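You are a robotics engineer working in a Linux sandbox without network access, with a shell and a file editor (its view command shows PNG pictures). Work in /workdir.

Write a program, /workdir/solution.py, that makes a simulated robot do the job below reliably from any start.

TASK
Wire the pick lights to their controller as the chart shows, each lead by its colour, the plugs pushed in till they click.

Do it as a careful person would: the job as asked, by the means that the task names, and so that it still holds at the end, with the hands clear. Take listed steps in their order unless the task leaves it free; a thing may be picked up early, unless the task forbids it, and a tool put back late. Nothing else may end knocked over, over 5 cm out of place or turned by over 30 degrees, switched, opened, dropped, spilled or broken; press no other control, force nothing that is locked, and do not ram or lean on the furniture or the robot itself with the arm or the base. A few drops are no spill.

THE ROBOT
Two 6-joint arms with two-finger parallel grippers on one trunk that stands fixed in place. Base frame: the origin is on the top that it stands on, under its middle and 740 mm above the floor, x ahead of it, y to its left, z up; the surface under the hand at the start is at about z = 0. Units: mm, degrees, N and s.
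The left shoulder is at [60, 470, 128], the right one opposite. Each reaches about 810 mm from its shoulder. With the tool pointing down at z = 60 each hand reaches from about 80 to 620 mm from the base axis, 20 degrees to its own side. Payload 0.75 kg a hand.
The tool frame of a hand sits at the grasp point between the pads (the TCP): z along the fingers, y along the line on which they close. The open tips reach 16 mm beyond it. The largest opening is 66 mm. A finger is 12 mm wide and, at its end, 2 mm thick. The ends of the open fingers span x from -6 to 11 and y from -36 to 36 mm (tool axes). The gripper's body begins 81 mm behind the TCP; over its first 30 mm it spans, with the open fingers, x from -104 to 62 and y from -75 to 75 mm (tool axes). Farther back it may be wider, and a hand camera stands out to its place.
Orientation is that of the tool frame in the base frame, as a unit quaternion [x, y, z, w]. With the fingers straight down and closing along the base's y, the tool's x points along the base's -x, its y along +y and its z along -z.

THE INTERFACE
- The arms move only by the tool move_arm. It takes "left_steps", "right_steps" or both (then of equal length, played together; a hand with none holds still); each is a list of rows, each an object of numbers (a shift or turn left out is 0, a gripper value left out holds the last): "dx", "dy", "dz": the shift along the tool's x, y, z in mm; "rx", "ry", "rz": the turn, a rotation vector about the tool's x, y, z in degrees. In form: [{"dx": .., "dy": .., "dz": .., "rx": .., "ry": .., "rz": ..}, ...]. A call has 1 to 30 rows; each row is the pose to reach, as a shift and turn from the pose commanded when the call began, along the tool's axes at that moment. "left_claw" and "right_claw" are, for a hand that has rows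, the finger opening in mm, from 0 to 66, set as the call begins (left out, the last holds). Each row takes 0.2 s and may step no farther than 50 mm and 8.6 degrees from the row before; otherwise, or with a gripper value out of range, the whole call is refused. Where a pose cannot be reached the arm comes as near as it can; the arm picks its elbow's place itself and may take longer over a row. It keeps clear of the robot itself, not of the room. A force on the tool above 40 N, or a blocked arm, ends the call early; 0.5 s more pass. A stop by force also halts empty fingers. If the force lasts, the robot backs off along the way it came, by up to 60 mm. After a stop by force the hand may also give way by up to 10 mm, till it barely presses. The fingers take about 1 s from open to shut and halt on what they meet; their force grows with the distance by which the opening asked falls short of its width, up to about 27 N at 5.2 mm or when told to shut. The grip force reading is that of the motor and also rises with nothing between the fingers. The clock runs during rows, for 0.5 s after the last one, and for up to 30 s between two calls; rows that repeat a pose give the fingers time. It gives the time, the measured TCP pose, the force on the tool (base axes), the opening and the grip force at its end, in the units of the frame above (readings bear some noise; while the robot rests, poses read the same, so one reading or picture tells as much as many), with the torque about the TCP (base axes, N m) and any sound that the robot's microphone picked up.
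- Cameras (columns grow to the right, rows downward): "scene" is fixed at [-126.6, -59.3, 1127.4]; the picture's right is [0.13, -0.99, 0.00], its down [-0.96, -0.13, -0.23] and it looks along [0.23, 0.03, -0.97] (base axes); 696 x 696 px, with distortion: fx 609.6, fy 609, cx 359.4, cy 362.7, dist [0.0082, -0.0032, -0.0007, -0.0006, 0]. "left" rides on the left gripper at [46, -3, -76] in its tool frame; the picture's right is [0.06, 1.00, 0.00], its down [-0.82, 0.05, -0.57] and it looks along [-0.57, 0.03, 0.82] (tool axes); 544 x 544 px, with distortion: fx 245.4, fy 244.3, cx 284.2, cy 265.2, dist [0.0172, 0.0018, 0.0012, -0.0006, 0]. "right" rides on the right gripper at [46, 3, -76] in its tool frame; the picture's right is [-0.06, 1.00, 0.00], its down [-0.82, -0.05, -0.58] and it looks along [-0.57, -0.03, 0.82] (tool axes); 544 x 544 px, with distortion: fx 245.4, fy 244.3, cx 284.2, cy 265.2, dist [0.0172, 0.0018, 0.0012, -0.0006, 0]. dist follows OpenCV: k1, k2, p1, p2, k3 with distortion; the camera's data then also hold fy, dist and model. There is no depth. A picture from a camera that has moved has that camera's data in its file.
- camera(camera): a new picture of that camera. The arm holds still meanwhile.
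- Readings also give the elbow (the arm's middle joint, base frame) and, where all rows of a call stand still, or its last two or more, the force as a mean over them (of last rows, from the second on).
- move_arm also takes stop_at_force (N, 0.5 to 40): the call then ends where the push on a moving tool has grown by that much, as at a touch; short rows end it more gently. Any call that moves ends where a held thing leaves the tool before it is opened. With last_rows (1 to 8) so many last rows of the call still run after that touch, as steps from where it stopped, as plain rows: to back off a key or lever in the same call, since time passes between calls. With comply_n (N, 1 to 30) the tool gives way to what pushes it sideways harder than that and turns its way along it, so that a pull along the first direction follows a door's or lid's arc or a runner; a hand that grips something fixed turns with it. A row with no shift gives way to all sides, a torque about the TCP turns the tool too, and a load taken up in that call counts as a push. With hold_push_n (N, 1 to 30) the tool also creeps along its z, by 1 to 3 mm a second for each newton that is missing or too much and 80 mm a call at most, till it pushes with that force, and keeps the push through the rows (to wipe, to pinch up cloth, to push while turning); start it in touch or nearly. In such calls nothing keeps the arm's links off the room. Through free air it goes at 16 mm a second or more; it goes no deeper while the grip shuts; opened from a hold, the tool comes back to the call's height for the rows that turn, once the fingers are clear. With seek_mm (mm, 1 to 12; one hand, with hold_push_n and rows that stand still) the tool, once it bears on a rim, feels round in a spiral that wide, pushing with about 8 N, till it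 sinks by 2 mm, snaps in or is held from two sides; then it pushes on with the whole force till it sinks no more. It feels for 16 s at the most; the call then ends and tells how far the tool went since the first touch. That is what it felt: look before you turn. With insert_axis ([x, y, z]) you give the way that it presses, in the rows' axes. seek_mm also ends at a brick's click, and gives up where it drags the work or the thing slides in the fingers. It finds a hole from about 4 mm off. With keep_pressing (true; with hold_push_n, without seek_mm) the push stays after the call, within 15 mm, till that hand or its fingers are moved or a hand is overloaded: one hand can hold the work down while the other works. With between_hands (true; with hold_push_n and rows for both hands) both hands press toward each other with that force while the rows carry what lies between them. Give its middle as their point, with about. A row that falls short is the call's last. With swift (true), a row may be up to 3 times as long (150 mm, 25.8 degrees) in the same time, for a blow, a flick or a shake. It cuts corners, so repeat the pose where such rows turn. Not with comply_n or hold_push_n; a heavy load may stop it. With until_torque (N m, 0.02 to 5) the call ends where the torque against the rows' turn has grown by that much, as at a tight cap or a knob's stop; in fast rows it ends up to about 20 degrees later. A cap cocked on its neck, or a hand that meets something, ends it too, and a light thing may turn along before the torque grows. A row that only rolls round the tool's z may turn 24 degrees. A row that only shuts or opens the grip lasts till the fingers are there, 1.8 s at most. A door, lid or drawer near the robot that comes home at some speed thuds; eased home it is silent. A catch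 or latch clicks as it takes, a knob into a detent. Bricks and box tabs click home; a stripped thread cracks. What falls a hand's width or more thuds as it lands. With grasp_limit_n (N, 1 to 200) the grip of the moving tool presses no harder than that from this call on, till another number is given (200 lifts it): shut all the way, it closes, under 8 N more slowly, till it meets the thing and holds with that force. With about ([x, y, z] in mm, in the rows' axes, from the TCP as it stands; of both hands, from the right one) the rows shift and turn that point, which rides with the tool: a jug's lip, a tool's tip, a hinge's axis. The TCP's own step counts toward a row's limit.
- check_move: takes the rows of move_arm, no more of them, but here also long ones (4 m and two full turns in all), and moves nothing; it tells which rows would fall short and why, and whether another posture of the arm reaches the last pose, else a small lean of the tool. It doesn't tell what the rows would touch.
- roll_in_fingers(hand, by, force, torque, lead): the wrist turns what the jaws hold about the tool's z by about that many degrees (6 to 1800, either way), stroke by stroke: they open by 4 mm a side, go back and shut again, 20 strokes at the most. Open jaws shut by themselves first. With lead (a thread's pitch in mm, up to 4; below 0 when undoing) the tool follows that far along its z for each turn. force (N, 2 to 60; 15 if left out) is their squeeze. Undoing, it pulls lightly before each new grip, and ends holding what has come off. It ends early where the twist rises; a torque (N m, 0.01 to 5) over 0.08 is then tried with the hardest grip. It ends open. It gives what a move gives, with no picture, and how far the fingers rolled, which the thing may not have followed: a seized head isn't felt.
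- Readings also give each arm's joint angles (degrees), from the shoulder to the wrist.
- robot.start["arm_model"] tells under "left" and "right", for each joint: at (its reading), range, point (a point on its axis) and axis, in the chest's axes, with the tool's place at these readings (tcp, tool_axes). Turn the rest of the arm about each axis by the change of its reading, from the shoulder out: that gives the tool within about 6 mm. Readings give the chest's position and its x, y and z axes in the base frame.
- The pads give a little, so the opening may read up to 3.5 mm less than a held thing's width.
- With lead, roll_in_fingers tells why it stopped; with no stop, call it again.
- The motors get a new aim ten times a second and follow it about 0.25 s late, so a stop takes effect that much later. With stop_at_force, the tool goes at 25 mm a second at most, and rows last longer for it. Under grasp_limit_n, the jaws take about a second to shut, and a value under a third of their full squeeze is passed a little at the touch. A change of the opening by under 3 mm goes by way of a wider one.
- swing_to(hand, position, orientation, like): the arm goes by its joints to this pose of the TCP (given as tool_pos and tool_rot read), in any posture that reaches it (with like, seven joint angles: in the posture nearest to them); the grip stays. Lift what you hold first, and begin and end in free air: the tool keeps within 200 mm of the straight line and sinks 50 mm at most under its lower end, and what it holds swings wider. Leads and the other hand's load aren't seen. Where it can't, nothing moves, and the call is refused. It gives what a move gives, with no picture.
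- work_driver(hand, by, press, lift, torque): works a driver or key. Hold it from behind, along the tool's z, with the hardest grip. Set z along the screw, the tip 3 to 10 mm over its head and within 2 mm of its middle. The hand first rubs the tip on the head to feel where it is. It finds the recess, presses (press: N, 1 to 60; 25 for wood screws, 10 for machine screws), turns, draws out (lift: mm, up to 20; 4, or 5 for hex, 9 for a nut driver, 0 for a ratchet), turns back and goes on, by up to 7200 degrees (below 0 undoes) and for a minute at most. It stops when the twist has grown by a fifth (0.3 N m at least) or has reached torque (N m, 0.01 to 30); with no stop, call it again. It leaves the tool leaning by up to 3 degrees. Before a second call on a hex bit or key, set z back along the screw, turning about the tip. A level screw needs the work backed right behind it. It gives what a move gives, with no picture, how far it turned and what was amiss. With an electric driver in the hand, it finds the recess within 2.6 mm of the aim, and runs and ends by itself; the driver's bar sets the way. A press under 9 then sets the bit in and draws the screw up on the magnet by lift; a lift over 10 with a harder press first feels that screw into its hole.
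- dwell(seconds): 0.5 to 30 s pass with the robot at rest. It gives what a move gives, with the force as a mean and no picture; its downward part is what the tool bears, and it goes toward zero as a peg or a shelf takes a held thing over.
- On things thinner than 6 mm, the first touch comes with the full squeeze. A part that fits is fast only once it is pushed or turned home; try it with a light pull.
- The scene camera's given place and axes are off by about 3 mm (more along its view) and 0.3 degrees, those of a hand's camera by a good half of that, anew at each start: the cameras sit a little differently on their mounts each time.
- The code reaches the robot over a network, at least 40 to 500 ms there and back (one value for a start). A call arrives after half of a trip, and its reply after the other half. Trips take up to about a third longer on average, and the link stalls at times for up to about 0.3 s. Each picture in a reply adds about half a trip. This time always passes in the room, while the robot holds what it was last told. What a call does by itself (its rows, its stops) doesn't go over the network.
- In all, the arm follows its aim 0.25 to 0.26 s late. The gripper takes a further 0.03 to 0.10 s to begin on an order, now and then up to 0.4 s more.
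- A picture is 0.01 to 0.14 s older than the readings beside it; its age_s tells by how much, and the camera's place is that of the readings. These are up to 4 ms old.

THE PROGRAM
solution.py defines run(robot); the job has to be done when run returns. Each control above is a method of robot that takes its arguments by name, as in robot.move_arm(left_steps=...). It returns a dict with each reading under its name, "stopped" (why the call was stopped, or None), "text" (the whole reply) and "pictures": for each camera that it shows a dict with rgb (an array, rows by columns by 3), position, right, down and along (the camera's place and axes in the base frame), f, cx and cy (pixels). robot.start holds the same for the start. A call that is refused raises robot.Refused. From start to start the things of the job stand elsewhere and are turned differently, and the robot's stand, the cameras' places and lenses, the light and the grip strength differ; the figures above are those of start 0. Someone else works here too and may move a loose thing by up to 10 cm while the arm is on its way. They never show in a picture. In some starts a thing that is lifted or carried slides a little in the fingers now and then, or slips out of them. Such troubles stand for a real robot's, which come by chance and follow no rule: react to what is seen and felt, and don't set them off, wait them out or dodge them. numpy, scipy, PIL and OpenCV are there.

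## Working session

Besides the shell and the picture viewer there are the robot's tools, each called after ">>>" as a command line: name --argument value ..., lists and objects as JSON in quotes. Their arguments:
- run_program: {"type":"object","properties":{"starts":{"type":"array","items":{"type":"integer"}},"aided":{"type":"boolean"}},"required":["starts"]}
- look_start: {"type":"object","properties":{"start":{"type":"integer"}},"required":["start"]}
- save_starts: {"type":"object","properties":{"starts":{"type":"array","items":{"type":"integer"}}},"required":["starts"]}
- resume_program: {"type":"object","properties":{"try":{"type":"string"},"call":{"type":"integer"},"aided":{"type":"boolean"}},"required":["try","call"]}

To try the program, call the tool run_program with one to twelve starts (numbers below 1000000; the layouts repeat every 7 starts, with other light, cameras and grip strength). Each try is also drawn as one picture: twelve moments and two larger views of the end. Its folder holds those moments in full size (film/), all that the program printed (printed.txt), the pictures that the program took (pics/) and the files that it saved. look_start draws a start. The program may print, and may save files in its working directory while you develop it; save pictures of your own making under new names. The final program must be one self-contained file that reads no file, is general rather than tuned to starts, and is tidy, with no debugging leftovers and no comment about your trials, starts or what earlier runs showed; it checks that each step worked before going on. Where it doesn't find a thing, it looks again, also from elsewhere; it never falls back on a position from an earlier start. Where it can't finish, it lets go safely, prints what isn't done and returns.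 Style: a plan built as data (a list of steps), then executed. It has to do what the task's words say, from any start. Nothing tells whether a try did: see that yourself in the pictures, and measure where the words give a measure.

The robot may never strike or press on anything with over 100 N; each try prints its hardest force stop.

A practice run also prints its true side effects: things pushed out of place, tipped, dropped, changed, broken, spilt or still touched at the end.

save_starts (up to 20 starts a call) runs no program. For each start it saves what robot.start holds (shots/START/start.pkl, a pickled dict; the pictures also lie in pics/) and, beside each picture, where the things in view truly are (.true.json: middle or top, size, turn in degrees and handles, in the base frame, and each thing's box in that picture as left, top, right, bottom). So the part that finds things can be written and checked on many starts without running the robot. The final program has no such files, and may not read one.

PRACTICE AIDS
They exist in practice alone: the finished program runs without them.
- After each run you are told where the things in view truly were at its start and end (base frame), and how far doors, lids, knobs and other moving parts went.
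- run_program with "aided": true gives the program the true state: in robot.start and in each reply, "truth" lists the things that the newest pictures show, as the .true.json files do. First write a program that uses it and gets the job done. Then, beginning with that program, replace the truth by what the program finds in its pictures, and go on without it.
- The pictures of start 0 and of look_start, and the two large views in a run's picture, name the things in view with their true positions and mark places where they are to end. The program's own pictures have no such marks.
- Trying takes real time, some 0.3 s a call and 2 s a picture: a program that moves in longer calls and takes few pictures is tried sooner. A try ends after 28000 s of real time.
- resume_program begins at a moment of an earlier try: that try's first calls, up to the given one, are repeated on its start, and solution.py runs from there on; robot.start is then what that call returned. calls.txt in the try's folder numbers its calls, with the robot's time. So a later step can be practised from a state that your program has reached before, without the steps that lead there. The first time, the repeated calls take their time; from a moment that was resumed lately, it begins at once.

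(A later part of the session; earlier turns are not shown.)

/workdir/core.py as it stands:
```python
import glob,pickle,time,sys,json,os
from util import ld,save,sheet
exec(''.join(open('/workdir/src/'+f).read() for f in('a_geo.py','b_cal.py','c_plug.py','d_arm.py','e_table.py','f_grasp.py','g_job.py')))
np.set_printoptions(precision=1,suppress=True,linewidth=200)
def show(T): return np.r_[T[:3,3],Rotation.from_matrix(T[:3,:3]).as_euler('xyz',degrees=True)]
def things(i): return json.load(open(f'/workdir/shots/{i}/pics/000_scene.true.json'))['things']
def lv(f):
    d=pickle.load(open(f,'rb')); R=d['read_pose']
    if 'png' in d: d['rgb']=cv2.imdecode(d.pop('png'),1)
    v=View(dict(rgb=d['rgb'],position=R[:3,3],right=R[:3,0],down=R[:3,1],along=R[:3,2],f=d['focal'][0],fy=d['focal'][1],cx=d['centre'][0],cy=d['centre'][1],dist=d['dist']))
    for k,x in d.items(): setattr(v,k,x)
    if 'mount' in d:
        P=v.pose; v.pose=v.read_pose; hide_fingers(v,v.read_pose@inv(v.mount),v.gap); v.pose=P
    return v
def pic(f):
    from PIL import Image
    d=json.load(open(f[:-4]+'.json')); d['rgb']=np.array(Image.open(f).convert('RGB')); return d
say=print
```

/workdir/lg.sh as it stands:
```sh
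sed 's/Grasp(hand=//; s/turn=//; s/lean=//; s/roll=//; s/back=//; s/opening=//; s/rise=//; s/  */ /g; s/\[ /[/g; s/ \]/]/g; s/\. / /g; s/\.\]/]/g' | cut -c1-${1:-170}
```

>>> run_program --starts '[152,153,154,155,156,157,158]'

```text
start 152: the program ran to its end; ended at 1115 s after 731 calls; force stops 0; side effects: none; picture: runs/037_start152/film.png
truly, at the start (base frame, mm): red lead middle [79.0, -116.0, 3.0]; red plug middle [181.0, -124.0, 7.0], turned -121.0 degrees; red plug middle [135.0, -201.0, 7.0], turned -121.0 degrees; green lead middle [35.0, 101.0, 3.0]; green plug middle [141.0, 107.0, 7.0], turned -118.0 degrees; green plug middle [99.0, 27.0, 7.0], turned -118.0 degrees; blue lead middle [-28.0, 185.0, 3.0]; blue plug middle [60.0, 237.0, 7.0], turned -85.0 degrees; blue plug middle [67.0, 147.0, 7.0], turned -85.0 degrees; yellow lead middle [7.0, -302.0, 3.0]; yellow plug middle [97.0, -253.0, 7.0], turned -88.0 degrees; yellow plug middle [101.0, -343.0, 7.0], turned -88.0 degrees; wiring chart middle [438.0, -130.0, 131.0], turned -77.0 degrees
truly, at the end (base frame, mm): red lead middle [135.0, 55.0, 18.0]; red plug middle [222.0, 114.0, 34.0], turned -90.0 degrees; red plug middle [222.0, -4.0, 33.0], turned -90.0 degrees; green lead middle [135.0, 211.0, 18.0]; green plug middle [222.0, 274.0, 34.0], turned -91.0 degrees; green plug middle [222.0, 166.0, 34.0], turned -90.0 degrees; blue lead middle [135.0, -116.0, 17.0]; blue plug middle [222.0, -56.0, 34.0], turned -90.0 degrees; blue plug middle [222.0, -174.0, 34.0], turned -90.0 degrees; yellow lead middle [41.0, -248.0, 3.0]; yellow plug middle [146.0, -208.0, 7.0], turned -92.0 degrees; yellow plug middle [106.0, -341.0, 7.0], turned -121.0 degrees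; wiring chart middle [438.0, -130.0, 131.0], turned -77.0 degrees
forced tug green [101.   25.5 -30. ] True -> [array([146., 108., -30.]), array([152. ,  79.5,   0. ])]
tug trouble the right hand did not get to [ -18. -342.   16.]
Not done: plug in both ends of the yellow lead.
picks 33 touches 8 shoves 0 troubles 0 pulls 0 views 229

start 153: the program ran to its end; ended at 1131 s after 724 calls; force stops 0; side effects: none; picture: runs/037_start153/film.png
truly, at the start (base frame, mm): red lead middle [31.0, -179.0, 3.0]; red plug middle [94.0, -98.0, 7.0], turned -64.0 degrees; red plug middle [133.0, -179.0, 7.0], turned -64.0 degrees; green lead middle [95.0, 37.0, 3.0]; green plug middle [193.0, 65.0, 7.0], turned -100.0 degrees; green plug middle [177.0, -23.0, 7.0], turned -100.0 degrees; blue lead middle [-41.0, 154.0, 3.0]; blue plug middle [5.0, 245.0, 7.0], turned -53.0 degrees; blue plug middle [59.0, 173.0, 7.0], turned -53.0 degrees; yellow lead middle [35.0, -293.0, 3.0]; yellow plug middle [131.0, -257.0, 7.0], turned -96.0 degrees; yellow plug middle [122.0, -347.0, 7.0], turned -96.0 degrees; wiring chart middle [449.0, -29.0, 131.0], turned -102.0 degrees
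truly, at the end (base frame, mm): red lead middle [135.0, 55.0, 18.0]; red plug middle [223.0, 114.0, 34.0], turned -90.0 degrees; red plug middle [222.0, -4.0, 34.0], turned -90.0 degrees; green lead middle [134.0, 219.0, 17.0]; green plug middle [223.0, 274.0, 34.0], turned -90.0 degrees; green plug middle [222.0, 166.0, 34.0], turned -90.0 degrees; blue lead middle [135.0, -115.0, 17.0]; blue plug middle [222.0, -56.0, 34.0], turned -90.0 degrees; blue plug middle [222.0, -174.0, 33.0], turned -90.0 degrees; yellow lead middle [42.0, -247.0, 3.0]; yellow plug middle [150.0, -209.0, 7.0], turned -92.0 degrees; yellow plug middle [104.0, -338.0, 7.0], turned -118.0 degrees; clip box middle [180.0, 600.0, 9.0], turned -95.0 degrees; soap box middle [50.0, 600.0, 9.0], turned -86.0 degrees; teal mailer right inner wall middle [88.0, 706.0, 2.0], turned to 0.0 degrees (shut 90.0, open 0.0); teal mailer right wall top middle [88.0, 740.0, 2.0], turned to 0.0 degrees (shut 90.0, open 0.0)
truly, parts that move: teal mailer right inner wall turns from 90 (shut) to 0 (open) degrees: 0 at the start, 0 to 0 on the way, 0 at the end; teal mailer right wall top turns from 90 (shut) to 0 (open) degrees: 0 at the start, 0 to 0 on the way, 0 at the end
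forced tug red [  93.5 -100.5   20. ] True -> [array([  96.5, -154.5,   30. ]), array([ 132.5, -184.5,   40. ])]
forced tug yellow [ 120.5 -349.5    0. ] True -> [array([ 125. , -259.5,  -30. ]), array([ 102.5, -340.5,  -30. ])]
Not done: plug in both ends of the yellow lead.
picks 33 touches 8 shoves 0 troubles 0 pulls 0 views 227

start 154: the program ran to its end; ended at 577 s after 358 calls; force stops 0; side effects: none; picture: runs/037_start154/film.png
truly, at the start (base frame, mm): red lead middle [108.0, -5.0, 3.0]; red plug middle [209.0, -21.0, 7.0], turned -125.0 degrees; red plug middle [156.0, -95.0, 7.0], turned -125.0 degrees; green lead middle [88.0, 129.0, 3.0]; green plug middle [196.0, 131.0, 7.0], turned -125.0 degrees; green plug middle [145.0, 57.0, 7.0], turned -125.0 degrees; blue lead middle [-29.0, 234.0, 3.0]; blue plug middle [69.0, 261.0, 7.0], turned -101.0 degrees; blue plug middle [51.0, 173.0, 7.0], turned -101.0 degrees; yellow lead middle [-12.0, -167.0, 3.0]; yellow plug middle [89.0, -150.0, 7.0], turned -106.0 degrees; yellow plug middle [63.0, -236.0, 7.0], turned -106.0 degrees; wiring chart middle [434.0, -16.0, 131.0], turned -87.0 degrees; clip box middle [180.0, 600.0, 9.0], turned -95.0 degrees
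truly, at the end (base frame, mm): red lead middle [135.0, 54.0, 18.0]; red plug middle [222.0, 114.0, 34.0], turned -90.0 degrees; red plug middle [222.0, -4.0, 34.0], turned -89.0 degrees; green lead middle [137.0, 205.0, 18.0]; green plug middle [222.0, 274.0, 34.0], turned -90.0 degrees; green plug middle [222.0, 166.0, 33.0], turned -90.0 degrees; blue lead middle [134.0, -116.0, 17.0]; blue plug middle [222.0, -56.0, 33.0], turned -90.0 degrees; blue plug middle [221.0, -174.0, 33.0], turned -90.0 degrees; yellow lead middle [133.0, -280.0, 18.0]; yellow plug middle [222.0, -226.0, 34.0], turned -89.0 degrees; yellow plug middle [222.0, -334.0, 33.0], turned -90.0 degrees; clip box middle [180.0, 600.0, 9.0], turned -95.0 degrees; soap box middle [50.0, 600.0, 9.0], turned -86.0 degrees; teal mailer right inner wall middle [88.0, 706.0, 2.0], turned to 0.0 degrees (shut 90.0, open 0.0); teal mailer right wall top middle [88.0, 740.0, 2.0], turned to 0.0 degrees (shut 90.0, open 0.0)
truly, parts that move: teal mailer right inner wall turns from 90 (shut) to 0 (open) degrees: 0 at the start, 0 to 0 on the way, 0 at the end; teal mailer right wall top turns from 90 (shut) to 0 (open) degrees: 0 at the start, 0 to 0 on the way, 0 at the end
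forced tug blue [ 53.  172.5 -10. ] True -> [array([ 69.5, 264. , -30. ]), array([ 39.5, 240. , -10. ])]
forced tug yellow [  89.  -154.5  -20. ] True -> [array([  90.5, -211.5,  -10. ]), array([  62., -243.,   10.])]
All four leads are wired as the chart shows, and every plug has latched.
picks 10 touches 10 shoves 0 troubles 0 pulls 0 views 106

start 155: the program ran to its end; ended at 808 s after 428 calls; force stops 0; side effects: none; picture: runs/037_start155/film.png
truly, at the start (base frame, mm): red lead middle [113.0, -224.0, 3.0]; red plug middle [207.0, -185.0, 7.0], turned -94.0 degrees; red plug middle [201.0, -275.0, 7.0], turned -94.0 degrees; green lead middle [66.0, 87.0, 3.0]; green plug middle [168.0, 97.0, 7.0], turned -111.0 degrees; green plug middle [135.0, 13.0, 7.0], turned -111.0 degrees; blue lead middle [69.0, 258.0, 3.0]; blue plug middle [170.0, 275.0, 7.0], turned -107.0 degrees; blue plug middle [143.0, 189.0, 7.0], turned -107.0 degrees; yellow lead middle [16.0, -290.0, 4.0]; yellow plug middle [113.0, -257.0, 7.0], turned -97.0 degrees; yellow plug middle [102.0, -346.0, 7.0], turned -97.0 degrees; wiring chart middle [405.0, 75.0, 131.0], turned -86.0 degrees
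truly, at the end (base frame, mm): red lead middle [137.0, 46.0, 16.0]; red plug middle [222.0, 114.0, 33.0], turned -90.0 degrees; red plug middle [222.0, -4.0, 33.0], turned -90.0 degrees; green lead middle [134.0, 219.0, 18.0]; green plug middle [222.0, 274.0, 34.0], turned -90.0 degrees; green plug middle [223.0, 166.0, 34.0], turned -90.0 degrees; blue lead middle [135.0, -113.0, 18.0]; blue plug middle [223.0, -56.0, 34.0], turned -90.0 degrees; blue plug middle [222.0, -174.0, 34.0], turned -90.0 degrees; yellow lead middle [134.0, -279.0, 17.0]; yellow plug middle [222.0, -226.0, 34.0], turned -90.0 degrees; yellow plug middle [222.0, -334.0, 33.0], turned -90.0 degrees; wiring chart middle [405.0, 75.0, 131.0], turned -86.0 degrees
truly, parts that move: teal mailer right back ear turns from 90 (shut) to 0 (open) degrees: 0 at the start, 0 to 0 on the way, 0 at the end; teal mailer right lid wing turns from 90 (shut) to 0 (open) degrees: 0 at the start, 0 to 0 on the way, 0 at the end
forced tug yellow [  98. -345.  -10.] True -> [array([ 107. , -253.5,  -20. ]), array([  68. , -316.5,  -30. ])]
forced tug green [129.5  13.5 -20. ] True -> [array([191.,  87., -50.]), array([152. ,   7.5, -50. ])]
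All four leads are wired as the chart shows, and every plug has latched.
picks 14 touches 10 shoves 0 troubles 0 pulls 0 views 130

start 156: the program ran to its end; ended at 752 s after 408 calls; force stops 0; side effects: none; picture: runs/037_start156/film.png
truly, at the start (base frame, mm): red lead middle [35.0, -101.0, 3.0]; red plug middle [113.0, -36.0, 7.0], turned -77.0 degrees; red plug middle [134.0, -124.0, 7.0], turned -77.0 degrees; green lead middle [96.0, 133.0, 3.0]; green plug middle [197.0, 148.0, 7.0], turned -108.0 degrees; green plug middle [170.0, 62.0, 7.0], turned -108.0 degrees; blue lead middle [84.0, 243.0, 3.0]; blue plug middle [176.0, 286.0, 7.0], turned -91.0 degrees; blue plug middle [175.0, 196.0, 7.0], turned -91.0 degrees; yellow lead middle [40.0, -272.0, 3.0]; yellow plug middle [133.0, -231.0, 7.0], turned -93.0 degrees; yellow plug middle [129.0, -321.0, 7.0], turned -93.0 degrees; wiring chart middle [483.0, -22.0, 131.0], turned -96.0 degrees
truly, at the end (base frame, mm): red lead middle [135.0, 55.0, 17.0]; red plug middle [222.0, 114.0, 33.0], turned -90.0 degrees; red plug middle [222.0, -4.0, 34.0], turned -90.0 degrees; green lead middle [142.0, 184.0, 35.0]; green plug middle [220.0, 272.0, 34.0], turned -84.0 degrees; green plug middle [221.0, 165.0, 34.0], turned -85.0 degrees; blue lead middle [135.0, -110.0, 17.0]; blue plug middle [222.0, -56.0, 34.0], turned -90.0 degrees; blue plug middle [222.0, -174.0, 33.0], turned -90.0 degrees; yellow lead middle [134.0, -280.0, 18.0]; yellow plug middle [222.0, -226.0, 34.0], turned -90.0 degrees; yellow plug middle [222.0, -334.0, 34.0], turned -91.0 degrees; clip box middle [180.0, 600.0, 9.0], turned -95.0 degrees; soap box middle [50.0, 600.0, 9.0], turned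 -86.0 degrees
forced tug red [108.5 -39.   10. ] True -> [array([126.5, -36. ,  50. ]), array([ 153.5, -120. ,   50. ])]
forced tug yellow [ 126.5 -319.5    0. ] True -> [array([ 131., -231.,  -30.]), array([ 102.5, -300. ,  -30. ])]
All four leads are wired as the chart shows, and every plug has latched.
picks 12 touches 9 shoves 0 troubles 0 pulls 0 views 127

start 157: the program ran to its end; ended at 585 s after 382 calls; force stops 0; side effects: none; picture: runs/037_start157/film.png
truly, at the start (base frame, mm): red lead middle [78.0, -148.0, 3.0]; red plug middle [146.0, -72.0, 7.0], turned -67.0 degrees; red plug middle [180.0, -155.0, 7.0], turned -67.0 degrees; green lead middle [107.0, 125.0, 6.0]; green plug middle [207.0, 106.0, 7.0], turned -129.0 degrees; green plug middle [150.0, 36.0, 7.0], turned -129.0 degrees; blue lead middle [-3.0, 117.0, 3.0]; blue plug middle [75.0, 184.0, 7.0], turned -76.0 degrees; blue plug middle [97.0, 96.0, 7.0], turned -76.0 degrees; yellow lead middle [14.0, -294.0, 3.0]; yellow plug middle [77.0, -220.0, 7.0], turned -68.0 degrees; yellow plug middle [116.0, -287.0, 7.0], turned -60.0 degrees; wiring chart middle [459.0, -146.0, 131.0], turned -99.0 degrees
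truly, at the end (base frame, mm): red lead middle [135.0, 55.0, 17.0]; red plug middle [222.0, 114.0, 34.0], turned -90.0 degrees; red plug middle [222.0, -4.0, 33.0], turned -90.0 degrees; green lead middle [135.0, 217.0, 18.0]; green plug middle [222.0, 274.0, 33.0], turned -90.0 degrees; green plug middle [221.0, 166.0, 34.0], turned -91.0 degrees; blue lead middle [135.0, -116.0, 17.0]; blue plug middle [222.0, -56.0, 33.0], turned -90.0 degrees; blue plug middle [222.0, -174.0, 34.0], turned -90.0 degrees; yellow lead middle [133.0, -282.0, 17.0]; yellow plug middle [222.0, -226.0, 34.0], turned -90.0 degrees; yellow plug middle [222.0, -334.0, 33.0], turned -90.0 degrees; clip box middle [180.0, 600.0, 9.0], turned -95.0 degrees; soap box middle [50.0, 600.0, 9.0], turned -86.0 degrees; wiring chart middle [459.0, -146.0, 131.0], turned -99.0 degrees; teal mailer right inner wall middle [88.0, 706.0, 2.0], turned to 0.0 degrees (shut 90.0, open 0.0)
truly, parts that move: teal mailer right inner wall turns from 90 (shut) to 0 (open) degrees: 0 at the start, 0 to 0 on the way, 0 at the end
forced tug yellow [ 108.5 -288.    30. ] True -> [array([  72.5, -210. ,    0. ]), array([  96.5, -232.5,   20. ])]
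forced tug blue [95. 93. 10.] True -> [array([ 78.5, 196.5,   0. ]), array([117.5, 145.5,  10. ])]
All four leads are wired as the chart shows, and every plug has latched.
picks 12 touches 10 shoves 0 troubles 0 pulls 0 views 114

start 158: the program ran to its end; ended at 693 s after 457 calls; force stops 1, the hardest at 55 N; side effects: none; picture: runs/037_start158/film.png
truly, at the start (base frame, mm): red lead middle [70.0, -100.0, 3.0]; red plug middle [141.0, -28.0, 7.0], turned -71.0 degrees; red plug middle [171.0, -113.0, 7.0], turned -71.0 degrees; green lead middle [20.0, 125.0, 3.0]; green plug middle [117.0, 156.0, 7.0], turned -99.0 degrees; green plug middle [103.0, 67.0, 7.0], turned -99.0 degrees; blue lead middle [-74.0, 190.0, 3.0]; blue plug middle [13.0, 243.0, 7.0], turned -85.0 degrees; blue plug middle [21.0, 153.0, 7.0], turned -85.0 degrees; yellow lead middle [-24.0, -237.0, 3.0]; yellow plug middle [78.0, -242.0, 7.0], turned -119.0 degrees; yellow plug middle [35.0, -321.0, 7.0], turned -119.0 degrees; wiring chart middle [428.0, 67.0, 131.0], turned -91.0 degrees
truly, at the end (base frame, mm): red lead middle [135.0, 54.0, 18.0]; red plug middle [222.0, 114.0, 34.0], turned -90.0 degrees; red plug middle [222.0, -4.0, 35.0], turned -90.0 degrees; green lead middle [134.0, 221.0, 17.0]; green plug middle [222.0, 274.0, 34.0], turned -90.0 degrees; green plug middle [222.0, 166.0, 33.0], turned -90.0 degrees; blue lead middle [135.0, -118.0, 17.0]; blue plug middle [222.0, -56.0, 33.0], turned -90.0 degrees; blue plug middle [222.0, -174.0, 34.0], turned -90.0 degrees; yellow lead middle [134.0, -280.0, 17.0]; yellow plug middle [222.0, -226.0, 34.0], turned -90.0 degrees; yellow plug middle [222.0, -334.0, 34.0], turned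 -90.0 degrees; clip box middle [180.0, 600.0, 9.0], turned -95.0 degrees; soap box middle [50.0, 600.0, 9.0], turned -86.0 degrees; teal mailer right inner wall middle [88.0, 706.0, 2.0], turned to 0.0 degrees (shut 90.0, open 0.0); wiring chart middle [428.0, 67.0, 131.0], turned -91.0 degrees
truly, parts that move: teal mailer right inner wall turns from 90 (shut) to 0 (open) degrees: 0 at the start, 0 to 0 on the way, 0 at the end
forced tug green [ 99.5  66.  -10. ] True -> [array([119., 159., -50.]), array([105.5,  78. , -40. ])]
forced tug blue [ 32.  199.5  10. ] True -> [array([  -1.,  240., -130.]), array([ -1., 267., 130.])]
forced tug yellow [  32. -321.  -30.] True -> [array([  77. , -241.5,  -40. ]), array([  -1., -267.,  -40.])]
Trouble at the step 'plug in both ends of the blue lead': stopped in row 6 (left hand): the force on the tool passed its limit at 55 N (the readings are from after the stop); the commanded pose is now the measured one
Trouble at the step 'plug in both ends of the blue lead': there is no place for the blue plug
All four leads are wired as the chart shows, and every plug has latched.
picks 12 touches 10 shoves 0 troubles 2 pulls 0 views 144
```

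```bash
cd /workdir; for r in 037_start152 037_start153; do echo == $r; awk '/STEP make room for the yellow/{p=1} p' runs/$r/log.txt | grep "STEP\|  pick \|lay down\|  tug\|TROUBLE" | head -24 | sh lg.sh 150; done; grep -n "STEP" runs/037_start152/log.txt
```

```text
== 037_start152
STEP make room for the yellow lead
STEP plug in both ends of the yellow lead
 pick yellow [98 -256.5 5.4 0 0 0] 'right', 0, 15, 0, 5, 30, 1)
 lay down [150 -210 5.4 0 0 0]
 pick yellow [147.5 -211.5 5.4 0 0 0] 'right', 0, 15, 0, 5, 30, 1)
 lay down [150 -210 5.4 0 0 0]
 pick yellow [149 -211.5 5.4 0 0 0] 'right', 0, 15, 0, 5, 30, 1)
 lay down [150 -210 5.4 0 0 0]
 pick yellow [150.5 -210 5.4 0 0 0] 'right', 0, 15, 0, 5, 30, 1)
 lay down [150 -210 5.4 0 0 0]
 pick yellow [150.5 -210 5.4 0 0 0] 'right', 0, 15, 0, 5, 30, 1)
 lay down [150 -210 5.4 0 0 0]
 pick yellow [150.5 -208.5 5.4 0 0 0] 'right', 0, 15, 0, 5, 30, 1)
 lay down [150 -210 5.4 0 0 0]
 pick yellow [147.5 -208.5 5.4 0 0 0] 'right', 0, 15, 0, 5, 30, 1)
 lay down [150 -210 5.4 0 0 0]
 pick yellow [146 -210 5.4 0 0 0] 'right', 0, 15, 0, 5, 30, 1)
 lay down [150 -210 5.4 0 0 0]
 pick yellow [149 -210 5.4 0 0 0] 'right', 0, 15, 0, 5, 30, 1)
 lay down [150 -210 5.4 0 0 0]
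 pick yellow [149 -210 5.4 0 0 0] 'right', 0, 15, 0, 5, 30, 1)
 lay down [150 -210 5.4 0 0 0]
 pick yellow [149 -210 5.4 0 0 0] 'right', 0, 15, 0, 5, 30, 1)
 lay down [150 -210 5.4 0 0 0]
== 037_start153
STEP make room for the yellow lead
STEP plug in both ends of the yellow lead
 pick yellow [125 -255 5.8 0 0 -30] 'right', 0, 15, 0, 5, 30, 1)
 lay down [150 -210 5.8 0 0 0]
 pick yellow [150.5 -208.5 5.8 0 0 0] 'right', 0, 15, 0, 5, 30, 1)
 lay down [150 -210 5.8 0 0 0]
 pick yellow [152 -210 5.8 0 0 0] 'right', 0, 15, 0, 5, 30, 1)
 lay down [150 -210 5.8 0 0 0]
 pick yellow [150.5 -210 5.8 0 0 0] 'right', 0, 15, 0, 5, 30, 1)
 lay down [150 -210 5.8 0 0 0]
 pick yellow [152 -208.5 5.8 0 0 0] 'right', 0, 15, 0, 5, 30, 1)
 lay down [150 -210 5.8 0 0 0]
 pick yellow [152 -210 5.8 0 0 0] 'right', 0, 15, 0, 5, 30, 1)
 lay down [150 -210 5.8 0 0 0]
 pick yellow [150.5 -208.5 5.8 0 0 0] 'right', 0, 15, 0, 5, 30, 1)
 lay down [150 -210 5.8 0 0 0]
 pick yellow [150.5 -210 5.8 0 0 0] 'right', 0, 15, 0, 5, 30, 1)
 lay down [150 -210 5.8 0 0 0]
 pick yellow [150.5 -208.5 5.8 0 0 0] 'right', 0, 15, 0, 5, 30, 1)
 lay down [150 -210 5.8 0 0 0]
 pick yellow [153.5 -210 5.8 0 0 0] 'right', 0, 15, 0, 5, 30, 1)
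 lay down [150 -210 5.8 0 0 0]
 pick yellow [150.5 -210 5.8 0 0 0] 'right', 0, 15, 0, 5, 30, 1)
 lay down [150 -210 5.8 0 0 0]
1:STEP park the left hand
3:STEP park the right hand
5:STEP find the chart and the boxes
9:STEP measure the boxes with the right hand
31:STEP measure the boxes with the left hand
129:STEP make room for the green lead
143:STEP plug in both ends of the green lead
236:STEP make room for the red lead
247:STEP plug in both ends of the red lead
373:STEP make room for the blue lead
383:STEP plug in both ends of the blue lead
540:STEP make room for the yellow lead
547:STEP plug in both ends of the yellow lead
1066:STEP find the yellow lead in its two ports
1277:STEP find the blue lead in its two ports
1284:STEP find the red lead in its two ports
1292:STEP find the green lead in its two ports
1299:STEP park the left hand
1301:STEP park the right hand
```

View /workdir/runs/037_start156/film.png

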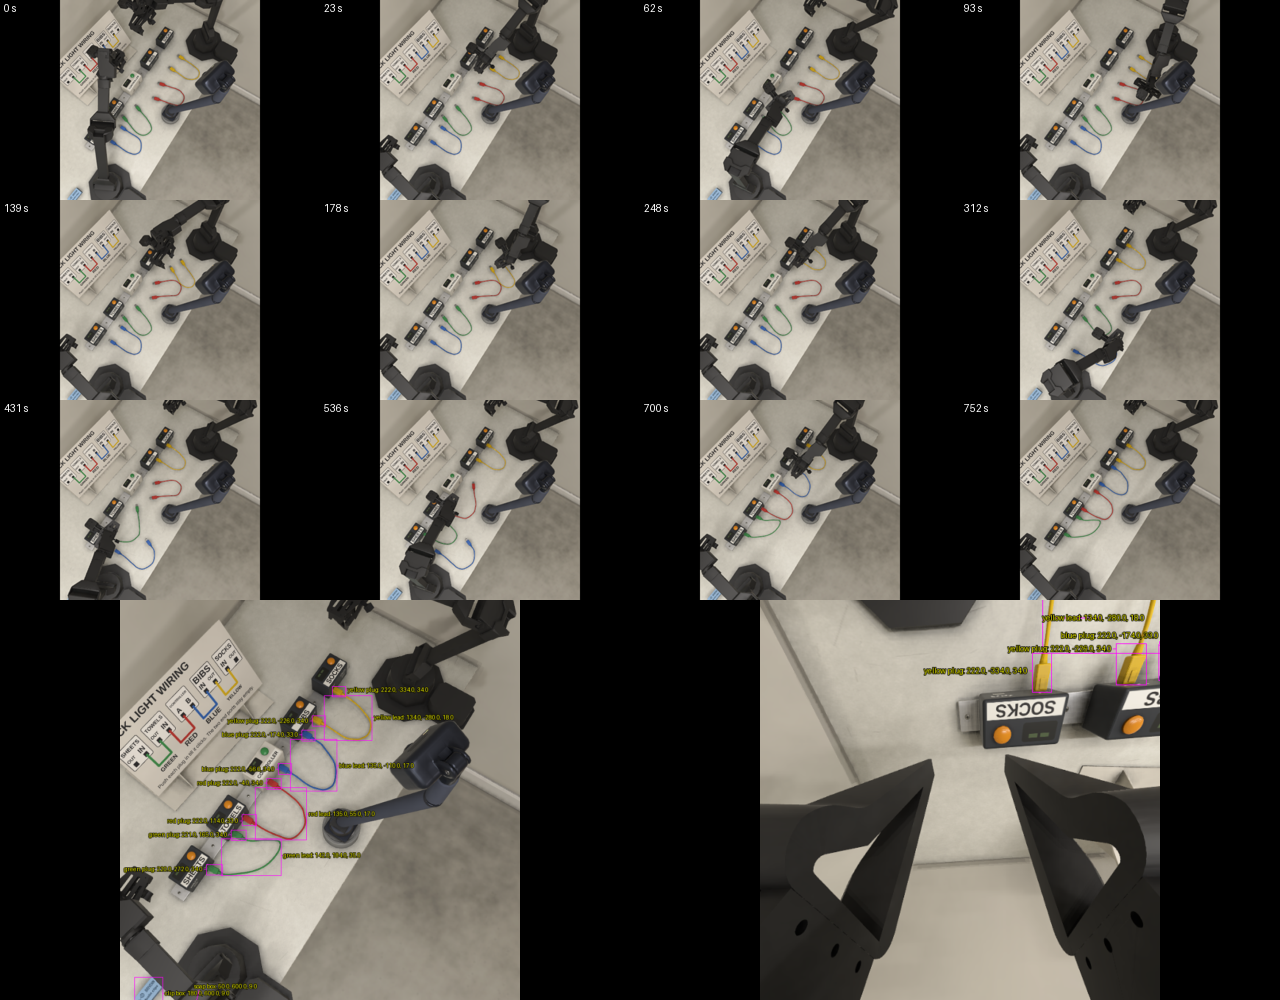

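```bash
cd /workdir; sed -n 547,605p runs/037_start152/log.txt | sh lg.sh 170; echo; grep -n "STEP\|  pick \|lay down\|in port\|TROUBLE" runs/037_start156/log.txt | tail -42 | sh lg.sh 130
```

```text
STEP plug in both ends of the yellow lead
 match [102.5 -346.5 0] 1.00
 match [98 -256.5 0] 0.97
 match [102.5 -346.5 0] 1.00
 match [98 -256.5 0] 0.97
 pick yellow [98 -256.5 5.4 0 0 0] 'right', 0, 15, 0, 5, 30, 1)
510 r travel<travel [93 -256 60] err [-0.2 0.1 2.4 0.1 -0 0.5] F [-1 1 3] gap 43.7
 view 93
 match [99.5 -345 0] 1.00
 match [102.5 -256.5 0] 0.99
 hover [99.4 -255.6 4.7 2.6 -3.5 3] 0.82
512 r pick [83 -257 30] err [0.6 0.6 -2 0.1 -0.2 -0.4] F [0 -0 2] gap 29.7
 view 94
 near [99 -255.8 5.4 0.1 -2.8 2.6] 0.76 'right', 0, 15, 0, 5, 30, 1)
513 r pick [94 -256 18] err [1.4 0.3 0.7 0.2 -0.2 -0.6] F [-0 1 2] gap 29.7
515 r pick [95 -256 18] err [0 0 0 -0 -0 -0] F [-0 2 6] gap 14.7
516 r pick [89 -256 46] err [0.2 0.1 1.2 0.3 -0.1 0.1] F [0 -1 -4] gap 14.7
 view 95
 in hand [-0.5 -0.4 0.3 -1.1 2 0] tips [-2.9 0.4 -4.2] 0.59
 match [99.5 -345 0] 1.00
 match [102.5 -256.5 0] 0.99
 lay down [150 -210 5.4 0 0 0]
519 r travel<travel [145 -210 34] err [-0.3 -1.1 -0.4 -0.5 0.3 -0.2] F [0 1 2] gap 14.7
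520 r lay_down [145 -210 19] err [-1.3 -0.8 -0.5 -0.3 0 -0.2] F [-2 -2 9] gap 14.7
524 r release [144 -211 18] err [0 0 0 0 0 -0] F [0 0 -0] gap 25.8
525 r release [144 -211 43] err [-0.1 0.3 -1.8 0.2 0 0.1] F [0 -1 -4] gap 25.8
528 r travel<travel [135 -175 205] err [-0.1 -0.3 -1.2 -0.5 0 0.1] F [-1 -4 -3] gap 65.8
 view 96
529 r look_at_table [135 -175 205] err [0.6 -1.2 -0.9 0.2 0 -0.2] F [-2 -5 -3] gap 65.8
 view 97
 match [105.5 -340.5 -20] 0.97
 match [147.5 -211.5 0] 0.97
 match [105.5 -340.5 -20] 0.97
 match [147.5 -211.5 0] 0.97
 pick yellow [147.5 -211.5 5.4 0 0 0] 'right', 0, 15, 0, 5, 30, 1)
533 r travel<travel [142 -212 60] err [-2.9 1.8 0.3 0.1 0.1 0.2] F [0 1 3] gap 43.8
 view 98
 match [149 -211.5 0] 1.00
 match [105.5 -340.5 -20] 0.97
 hover [146.8 -211.1 5.2 -1 -3.1 -0.1] 0.80
535 r pick [131 -211 31] err [0.6 -1 0 -0.4 0 0.1] F [0 1 2] gap 29.7
 view 99
 near [146.3 -211 6.1 -0.7 -1.1 -0.3] 0.79 'right', 0, 15, 0, 5, 30, 1)
537 r pick [141 -211 18] err [1.5 1.4 0.3 0.3 -0.1 -0.2] F [0 2 3] gap 29.7
539 r pick [143 -210 18] err [0 0 0 0 0 -0] F [-1 1 6] gap 14.8
540 r pick [137 -210 46] err [-0.8 -0.6 -0.3 0.2 -0.1 0.2] F [1 -0 -5] gap 14.8
 view 100
 in hand [0.7 -0.4 -0.3 -0.7 2.3 -1.1] tips [-3.4 0.4 -4.2] 0.64
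 match [149 -211.5 0] 1.00
 match [105.5 -340.5 -20] 0.97
 lay down [150 -210 5.4 0 0 0]
543 r travel<travel [145 -210 34] err [0.2 -2.2 1.3 -0.1 0.2 -0.6] F [0 2 2] gap 14.7
545 r lay_down [145 -210 19] err [0.2 -0.7 -0.4 0 -0.1 0.1] F [0 0 4] gap 14.7
548 r release [145 -211 18] err [0 0 0 -0 0 -0] F [-0 1 1] gap 25.7
549 r release [145 -211 43] err [-1.7 1.3 0.4 0 0.1 0.3] F [0 0 -4] gap 25.7
552 r travel<travel [135 -175 205] err [-0.9 1 -1.2 -0.4 0.1 0.2] F [-1 -4 -3] gap 65.7
 view 101
553 r look_at_table [135 -175 205] err [2 -0.1 0.2 0.1 -0.1 -0.1] F [-3 -5 -3] gap 65.7
 view 102

193: pick yellow [143 -228 6.4 0 0 20] 'right', 0, 15, 0, 5, 30, 1)
239: in port 7 [12.4 0.1 0.1] 0.77 latched
240:STEP make room for the green lead
252: pick blue [167 285 6.4 0 0 0] 'left', 0, 15, 0, 5, 30, 1)
268: lay down [170 330 6.4 0 0 20]
283: pick blue [171.5 195 6.4 0 0 0] 'left', 0, 15, 0, 5, 30, 1)
299: lay down [10 190 6.4 0 0 0]
314:STEP plug in both ends of the green lead
319: pick green [192.5 147 6.4 0 0 -20] 'left', 0, 15, 0, 5, 30, 1)
341: lay down [140 270 6.4 0 0 0]
375: pick green [150.5 274.5 6.7 0 0 20] 'left', 0, 15, 0, 5, 30, 1)
415: in port 1 [12.2 -0.2 1.5] 0.77 latched
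427: pick green [167 67.5 6.7 0 0 -50] 'left', 0, 15, 0, 5, 30, 1)
463: in port 2 [13.2 0.3 0.9] 0.84 latched
464:STEP make room for the red lead
473:STEP plug in both ends of the red lead
478: pick red [123.5 -39 6.7 0 0 40] 'left', 0, 15, 10, 5, 30, 1)
514: in port 3 [12.3 0.2 0.7] 0.86 latched
521: pick red [165.5 -90 6.7 0 0 -50] 'right', 0, 15, 0, 5, 30, 1)
555: in port 4 [12.9 0.1 0.3] 0.79 latched
556:STEP make room for the blue lead
563:STEP plug in both ends of the blue lead
568: pick blue [11 187.5 6.7 0 0 -20] 'left', 0, 15, 0, 5, 30, 1)
585: lay down [140 -100 6.7 0 0 -60]
598: pick blue [132.5 213 6.7 0 0 70] 'left', 0, 15, 0, 5, 30, 1)
634: in port 5 [13.3 -0 0.4] 0.86 latched
646: pick blue [132.5 -112.5 6.7 0 0 20] 'right', 0, 15, 0, 5, 30, 1)
681: in port 6 [12.9 -0.1 0.5] 0.75 latched
682:STEP find the yellow lead in its two ports
685: in port 8 [12.1 0.3 -0.1] 0.86 latched
688: in port 7 [12.2 0.3 0.2] 0.79 latched
689:STEP find the blue lead in its two ports
692: in port 6 [12.6 -0.1 0.4] 0.77 latched
695: in port 5 [12.7 -0.3 0.6] 0.71 latched
696:STEP find the red lead in its two ports
699: in port 4 [12.8 0.3 -0.1] 0.73 latched
703: in port 3 [12 0 0.8] 0.84 latched
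704:STEP find the green lead in its two ports
707: in port 2 [11.8 1.1 1.9] 0.71 latched
710: in port 1 [10.7 1.1 3.7] 0.77 latched
711:STEP park the left hand
713:STEP park the right hand
```

```bash
cd /workdir; ls runs/037_start156 | grep -v "^v[0-9]\|^map" ; for r in 030_start306 030_start300 030_start303; do echo == $r; grep "STEP plug\|  pick \|lay down\|TROUBLE\|  tug" runs/$r/log.txt | sh lg.sh 70 | sed 's/STEP plug in both ends of the/##/; s/ 0 0 / /' | tr '\n' ';'; echo; done; sed -n 568,612p runs/037_start156/log.txt | grep "view\|pick \|lay\|hover\|near\|in hand" | sh lg.sh 120; cat vs.py
```

```text
calls.txt
film
film.png
log.pkl
log.txt
pics
printed.txt
solution.py
== 030_start306
## green lead; pick green [144.5 105 6 -30] 'left', 0, 15, 0, 5, 30, 1); pick green [96.5 51 6 -70] 'left', 0, 15, -10, 5, 30, 1); lay down [150 160 6 0]; pick green [155 159 6 -10] 'left', 0, 15, 0, 5, 30, 1);## red lead; pick red [189.5 -126 6 -30] 'right', 0, 15, 0, 5, 30, 1); lay down [150 100 6 60]; pick red [143 -193.5 6 -60] 'right', 0, 15, 0, 5, 30, 1); pick red [152 97.5 5.8 20] 'left', 0, 15, 0, 5, 30, 1);## yellow lead; pick yellow [99.5 -256.5 5.8 0] 'right', 0, 15, 0, 5, 30, 1); lay down [150 -110 5.8 0]; pick yellow [107 -337.5 5.8 -60] 'right', 0, 15, -10, 5, 30, 1); pick yellow [146 -133.5 5.9 50] 'right', 0, 15, 0, 5, 30, 1);## blue lead; pick blue [78.5 156 6 10] 'left', 0, 15, 0, 5, 30, 1); lay down [150 -100 6 -60]; pick blue [74 208.5 6 90] 'left', 0, 15, 10, 5, 30, 1); pick blue [161 -111 6 0] 'right', 0, 15, 0, 5, 30, 1);
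== 030_start300
## green lead; pick green [195.5 63 5.6 -10] 'left', 0, 15, 0, 5, 30, 1); pick green [167 55.5 5.9 -60] 'left', 0, 15, 0, 5, 30, 1);## red lead; pick red [93.5 -100.5 5.8 20] 'right', 0, 15, 0, 5, 30, 1); lay down [150 100 5.8 60]; pick red [146 93 5.8 60] 'left', 0, 15, 0, 5, 30, 1); pick red [129.5 -99 5.8 -70] 'right', 0, 15, 0, 5, 30, 1);## yellow lead; pick yellow [131 -259.5 5.7 -10] 'right', 0, 15, 0, 5, 30, 1); lay down [150 -120 5.7 0]; pick yellow [123.5 -336 5.7 -50] 'right', 0, 15, -10, 5, 30, 1); pick yellow [152 -135 5.7 50] 'right', 0, 15, 0, 5, 30, 1);## blue lead; pick blue [59 172.5 5.8 40] 'left', 0, 15, 0, 5, 30, 1); lay down [140 -100 5.8 -60]; pick blue [29 192 5.8 100] 'left', 0, 15, 20, 5, 30, 1); lay down [170 20 5.8 0]; pick blue [135.5 -94.5 5.8 -20] 'right', 0, 15, 0, 5, 30, 1); pick blue [162.5 33 5.8 40] 'right', 0, 15, 0, 5, 30, 1);
== 030_start303
## yellow lead; pick yellow [132.5 -231 6 0] 'right', 0, 15, 0, 5, 30, 1); pick yellow [132.5 -324 6.1 -30] 'right', 0, 15, -10, 5, 30, 1); pick blue [174.5 286.5 6.1 0] 'left', 0, 15, 0, 5, 30, 1); lay down [170 330 6.1 20]; pick blue [173 196.5 6.1 0] 'left', 0, 15, 0, 5, 30, 1); lay down [20 190 6.1 0];## green lead; pick green [194 147 6.1 -20] 'left', 0, 15, 0, 5, 30, 1); pick green [170 72 6.2 -50] 'left', 0, 15, 0, 5, 30, 1);## red lead; pick red [108.5 -39 6.2 10] 'right', 0, -5, 0, 5, 30, 1); lay down [140 90 6.2 60]; pick red [137 84 6.2 50] 'left', 0, 15, 0, 5, 30, 1); pick red [144.5 -94.5 6.2 -60] 'right', 0, 15, 0, 5, 30, 1);## blue lead; pick blue [24.5 189 6.2 -20] 'left', 0, 15, 0, 5, 30, 1); lay down [140 -100 6.2 -60]; pick blue [72.5 207 6.2 80] 'left', 0, 15, 10, 5, 30, 1); lay down [170 20 6.2 0]; pick blue [134 -96 6.2 0] 'right', 0, 15, 0, 5, 30, 1); pick blue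 [167 34.5 6.2 30] 'right', 0, 15, 0, 5, 30, 1);
 pick blue [11 187.5 6.7 0 0 -20] 'left', 0, 15, 0, 5, 30, 1)
 view 100
 hover [14.5 186.9 6 -0.2 0.8 -20.6] 0.80
602 l pick [0 192 32] err [0.1 -0.9 0.2 0.2 0.2 -0.4] F [-0 -0 4] gap 29.7
 view 101
 near [14.5 186.7 6.1 -1.6 0.2 -20.9] 0.72 'left', 0, 15, 0, 5, 30, 1)
604 l pick [10 189 18] err [1.4 -1.2 -0.8 -0.1 -0.1 0.2] F [-0 1 5] gap 29.6
607 l pick [11 188 17] err [0 0 0 -0 -0 0] F [0 2 9] gap 15.0
608 l pick [6 190 45] err [-1 -1.1 0.5 -0.1 0.3 -0] F [1 -0 -5] gap 15.0
 view 102
 in hand [-0.3 0 0.4 -0.9 1.7 1] tips [-2.8 0.1 -5.6] 0.79
 lay down [140 -100 6.7 0 0 -60]
614 l lay_down [137 -95 20] err [-4 -1 -0.1 0.2 0.2 -0.4] F [-0 1 2] gap 15.0
 view 103
 view 104
 pick blue [132.5 213 6.7 0 0 70] 'left', 0, 15, 0, 5, 30, 1)
 view 105
 hover [131.4 212.9 6 0.7 0.4 73.2] 0.80
633 l pick [127 198 32] err [-1.4 0.3 -0.5 -0.1 0.2 -0.1] F [1 -1 3] gap 29.8
 view 106
 near [131.5 213.1 5.9 0.4 0.1 73.2] 0.79 'left', 0, 15, 0, 5, 30, 1)
636 l pick [130 208 18] err [1.1 0.5 0.2 -0.1 0.1 -0.1] F [-1 -1 5] gap 29.8
638 l pick [134 209 18] err [0 0 0 -0 0 0] F [1 0 8] gap 15.0
640 l pick [132 203 46] err [-1.1 -0.7 0.1 0.2 0 0] F [-0 0 -4] gap 14.9
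 view 107
 in hand [-0.7 0.5 1.7 -1.2 0.4 -0.5] tips [-2.6 -0.4 -5.7] 0.71
from core import *
run=sys.argv[1]; ims=[]; S=float(os.environ.get('S',0.7))
for n in sys.argv[2:]:
    if n[0]=='m': im=cv2.imread(f'runs/{run}/map{int(n[1:]):03d}.png')[...,::-1]; im=cv2.resize(im,(int(544*S),int(544*S*im.shape[0]/im.shape[1]))); im=np.vstack([im,np.zeros((int(544*S)-im.shape[0],im.shape[1],3),np.uint8)])
    else: im=cv2.resize(lv(f'runs/{run}/v{int(n):03d}.pkl').rgb[::-1,::-1],(int(544*S),)*2,interpolation=cv2.INTER_AREA if S<1 else 2)
    im=im.copy(); cv2.putText(im,n,(5,20),0,0.7,(255,255,0),2); ims.append(im)
c=min(len(ims),int(os.environ.get('C',4)))
while len(ims)%c: ims.append(ims[0]*0)
save('s',np.vstack([np.hstack(ims[i:i+c]) for i in range(0,len(ims),c)]))
```

```bash
cd /workdir; for d in runs/02[5-9]_* runs/03[0127]_*; do awk -v d=$d '/STEP find the .* lead in its/{p=1} p&&/in port/{gsub(/[\[\]]/," "); if ($4<11.6 || $5>1.5||$5<-1.5||$6>2.2||$6<-2.2) print d,$0}' $d/log.txt; done | sh lg.sh 120; ls -d runs/02[5-9]_* | wc -l
```

```text
runs/026_start1007 in port 8 11.5 0 0.6 0.84 latched
runs/026_start1041 in port 8 10.9 0.2 -0.6 0.86 latched
runs/026_start1041 in port 3 11.5 0.9 1.4 0.84 latched
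runs/026_start1051 in port 8 11.2 0.6 0.2 0.86 latched
runs/026_start1064 in port 8 11.4 -0.3 -0.9 0.88 latched
runs/026_start1066 in port 2 11.4 0 -0 0.75 latched
runs/026_start12 in port 7 11.4 0 0 0.88 latched
runs/026_start122 in port 7 11.4 0.2 0.5 0.84 latched
runs/027_start140 in port 1 11.5 1.2 1.8 0.75 latched
runs/027_start143 in port 8 11.3 0 -0.7 0.84 latched
runs/028_start151 in port 7 11.2 0 0.1 0.86 latched
runs/029_start200 in port 8 11.4 -0.3 -0.1 0.82 latched
runs/029_start205 in port 1 11.4 -0.7 2 0.80 latched
runs/029_start211 in port 3 11.4 -0.2 0.6 0.86 latched
runs/029_start211 in port 1 11.7 -0.2 2.7 0.75 latched
runs/030_start300 in port 7 10.8 -0 -0.5 0.86 latched
runs/030_start302 in port 4 11.5 0.1 -1.4 0.84 latched
runs/031_start140 in port 8 11.5 -0.2 -1.2 0.82 latched
runs/031_start142 in port 8 11.1 0.4 -0.3 0.89 latched
runs/031_start143 in port 8 11.1 0.5 0.1 0.86 latched
runs/031_start144 in port 1 11.4 -0.5 2 0.75 latched
runs/031_start146 in port 2 11.2 -0.1 -0.1 0.75 latched
runs/032_start143 in port 8 11.1 0.3 0.3 0.86 latched
runs/032_start144 in port 7 11.3 -0.1 0.4 0.89 latched
runs/032_start145 in port 7 10.9 -0.3 0.4 0.89 latched
runs/037_start154 in port 6 11.3 -0.3 -2.2 0.75 latched
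runs/037_start156 in port 1 10.7 1.1 3.7 0.77 latched
39
```

```bash
cd /workdir; S=0.75 python3 vs.py 037_start156 100 102 103 104 105 107 108 m104; ls runs/037_start156/film; tail -22 runs/037_start156/log.txt | grep "view\|in port"
```

```text
00_0s.png
01_23s.png
02_62s.png
03_93s.png
04_139s.png
05_178s.png
06_248s.png
07_312s.png
08_431s.png
09_536s.png
10_700s.png
11_752s.png
   in port 6 [12.6 -0.1  0.4] 0.77 latched
   view 122
   in port 5 [12.7 -0.3  0.6] 0.71 latched
   view 123
   in port 4 [12.8  0.3 -0.1] 0.73 latched
   view 124
   in port 3 [12.   0.   0.8] 0.84 latched
   view 125
   in port 2 [11.8  1.1  1.9] 0.71 latched
   view 126
   in port 1 [10.7  1.1  3.7] 0.77 latched
```

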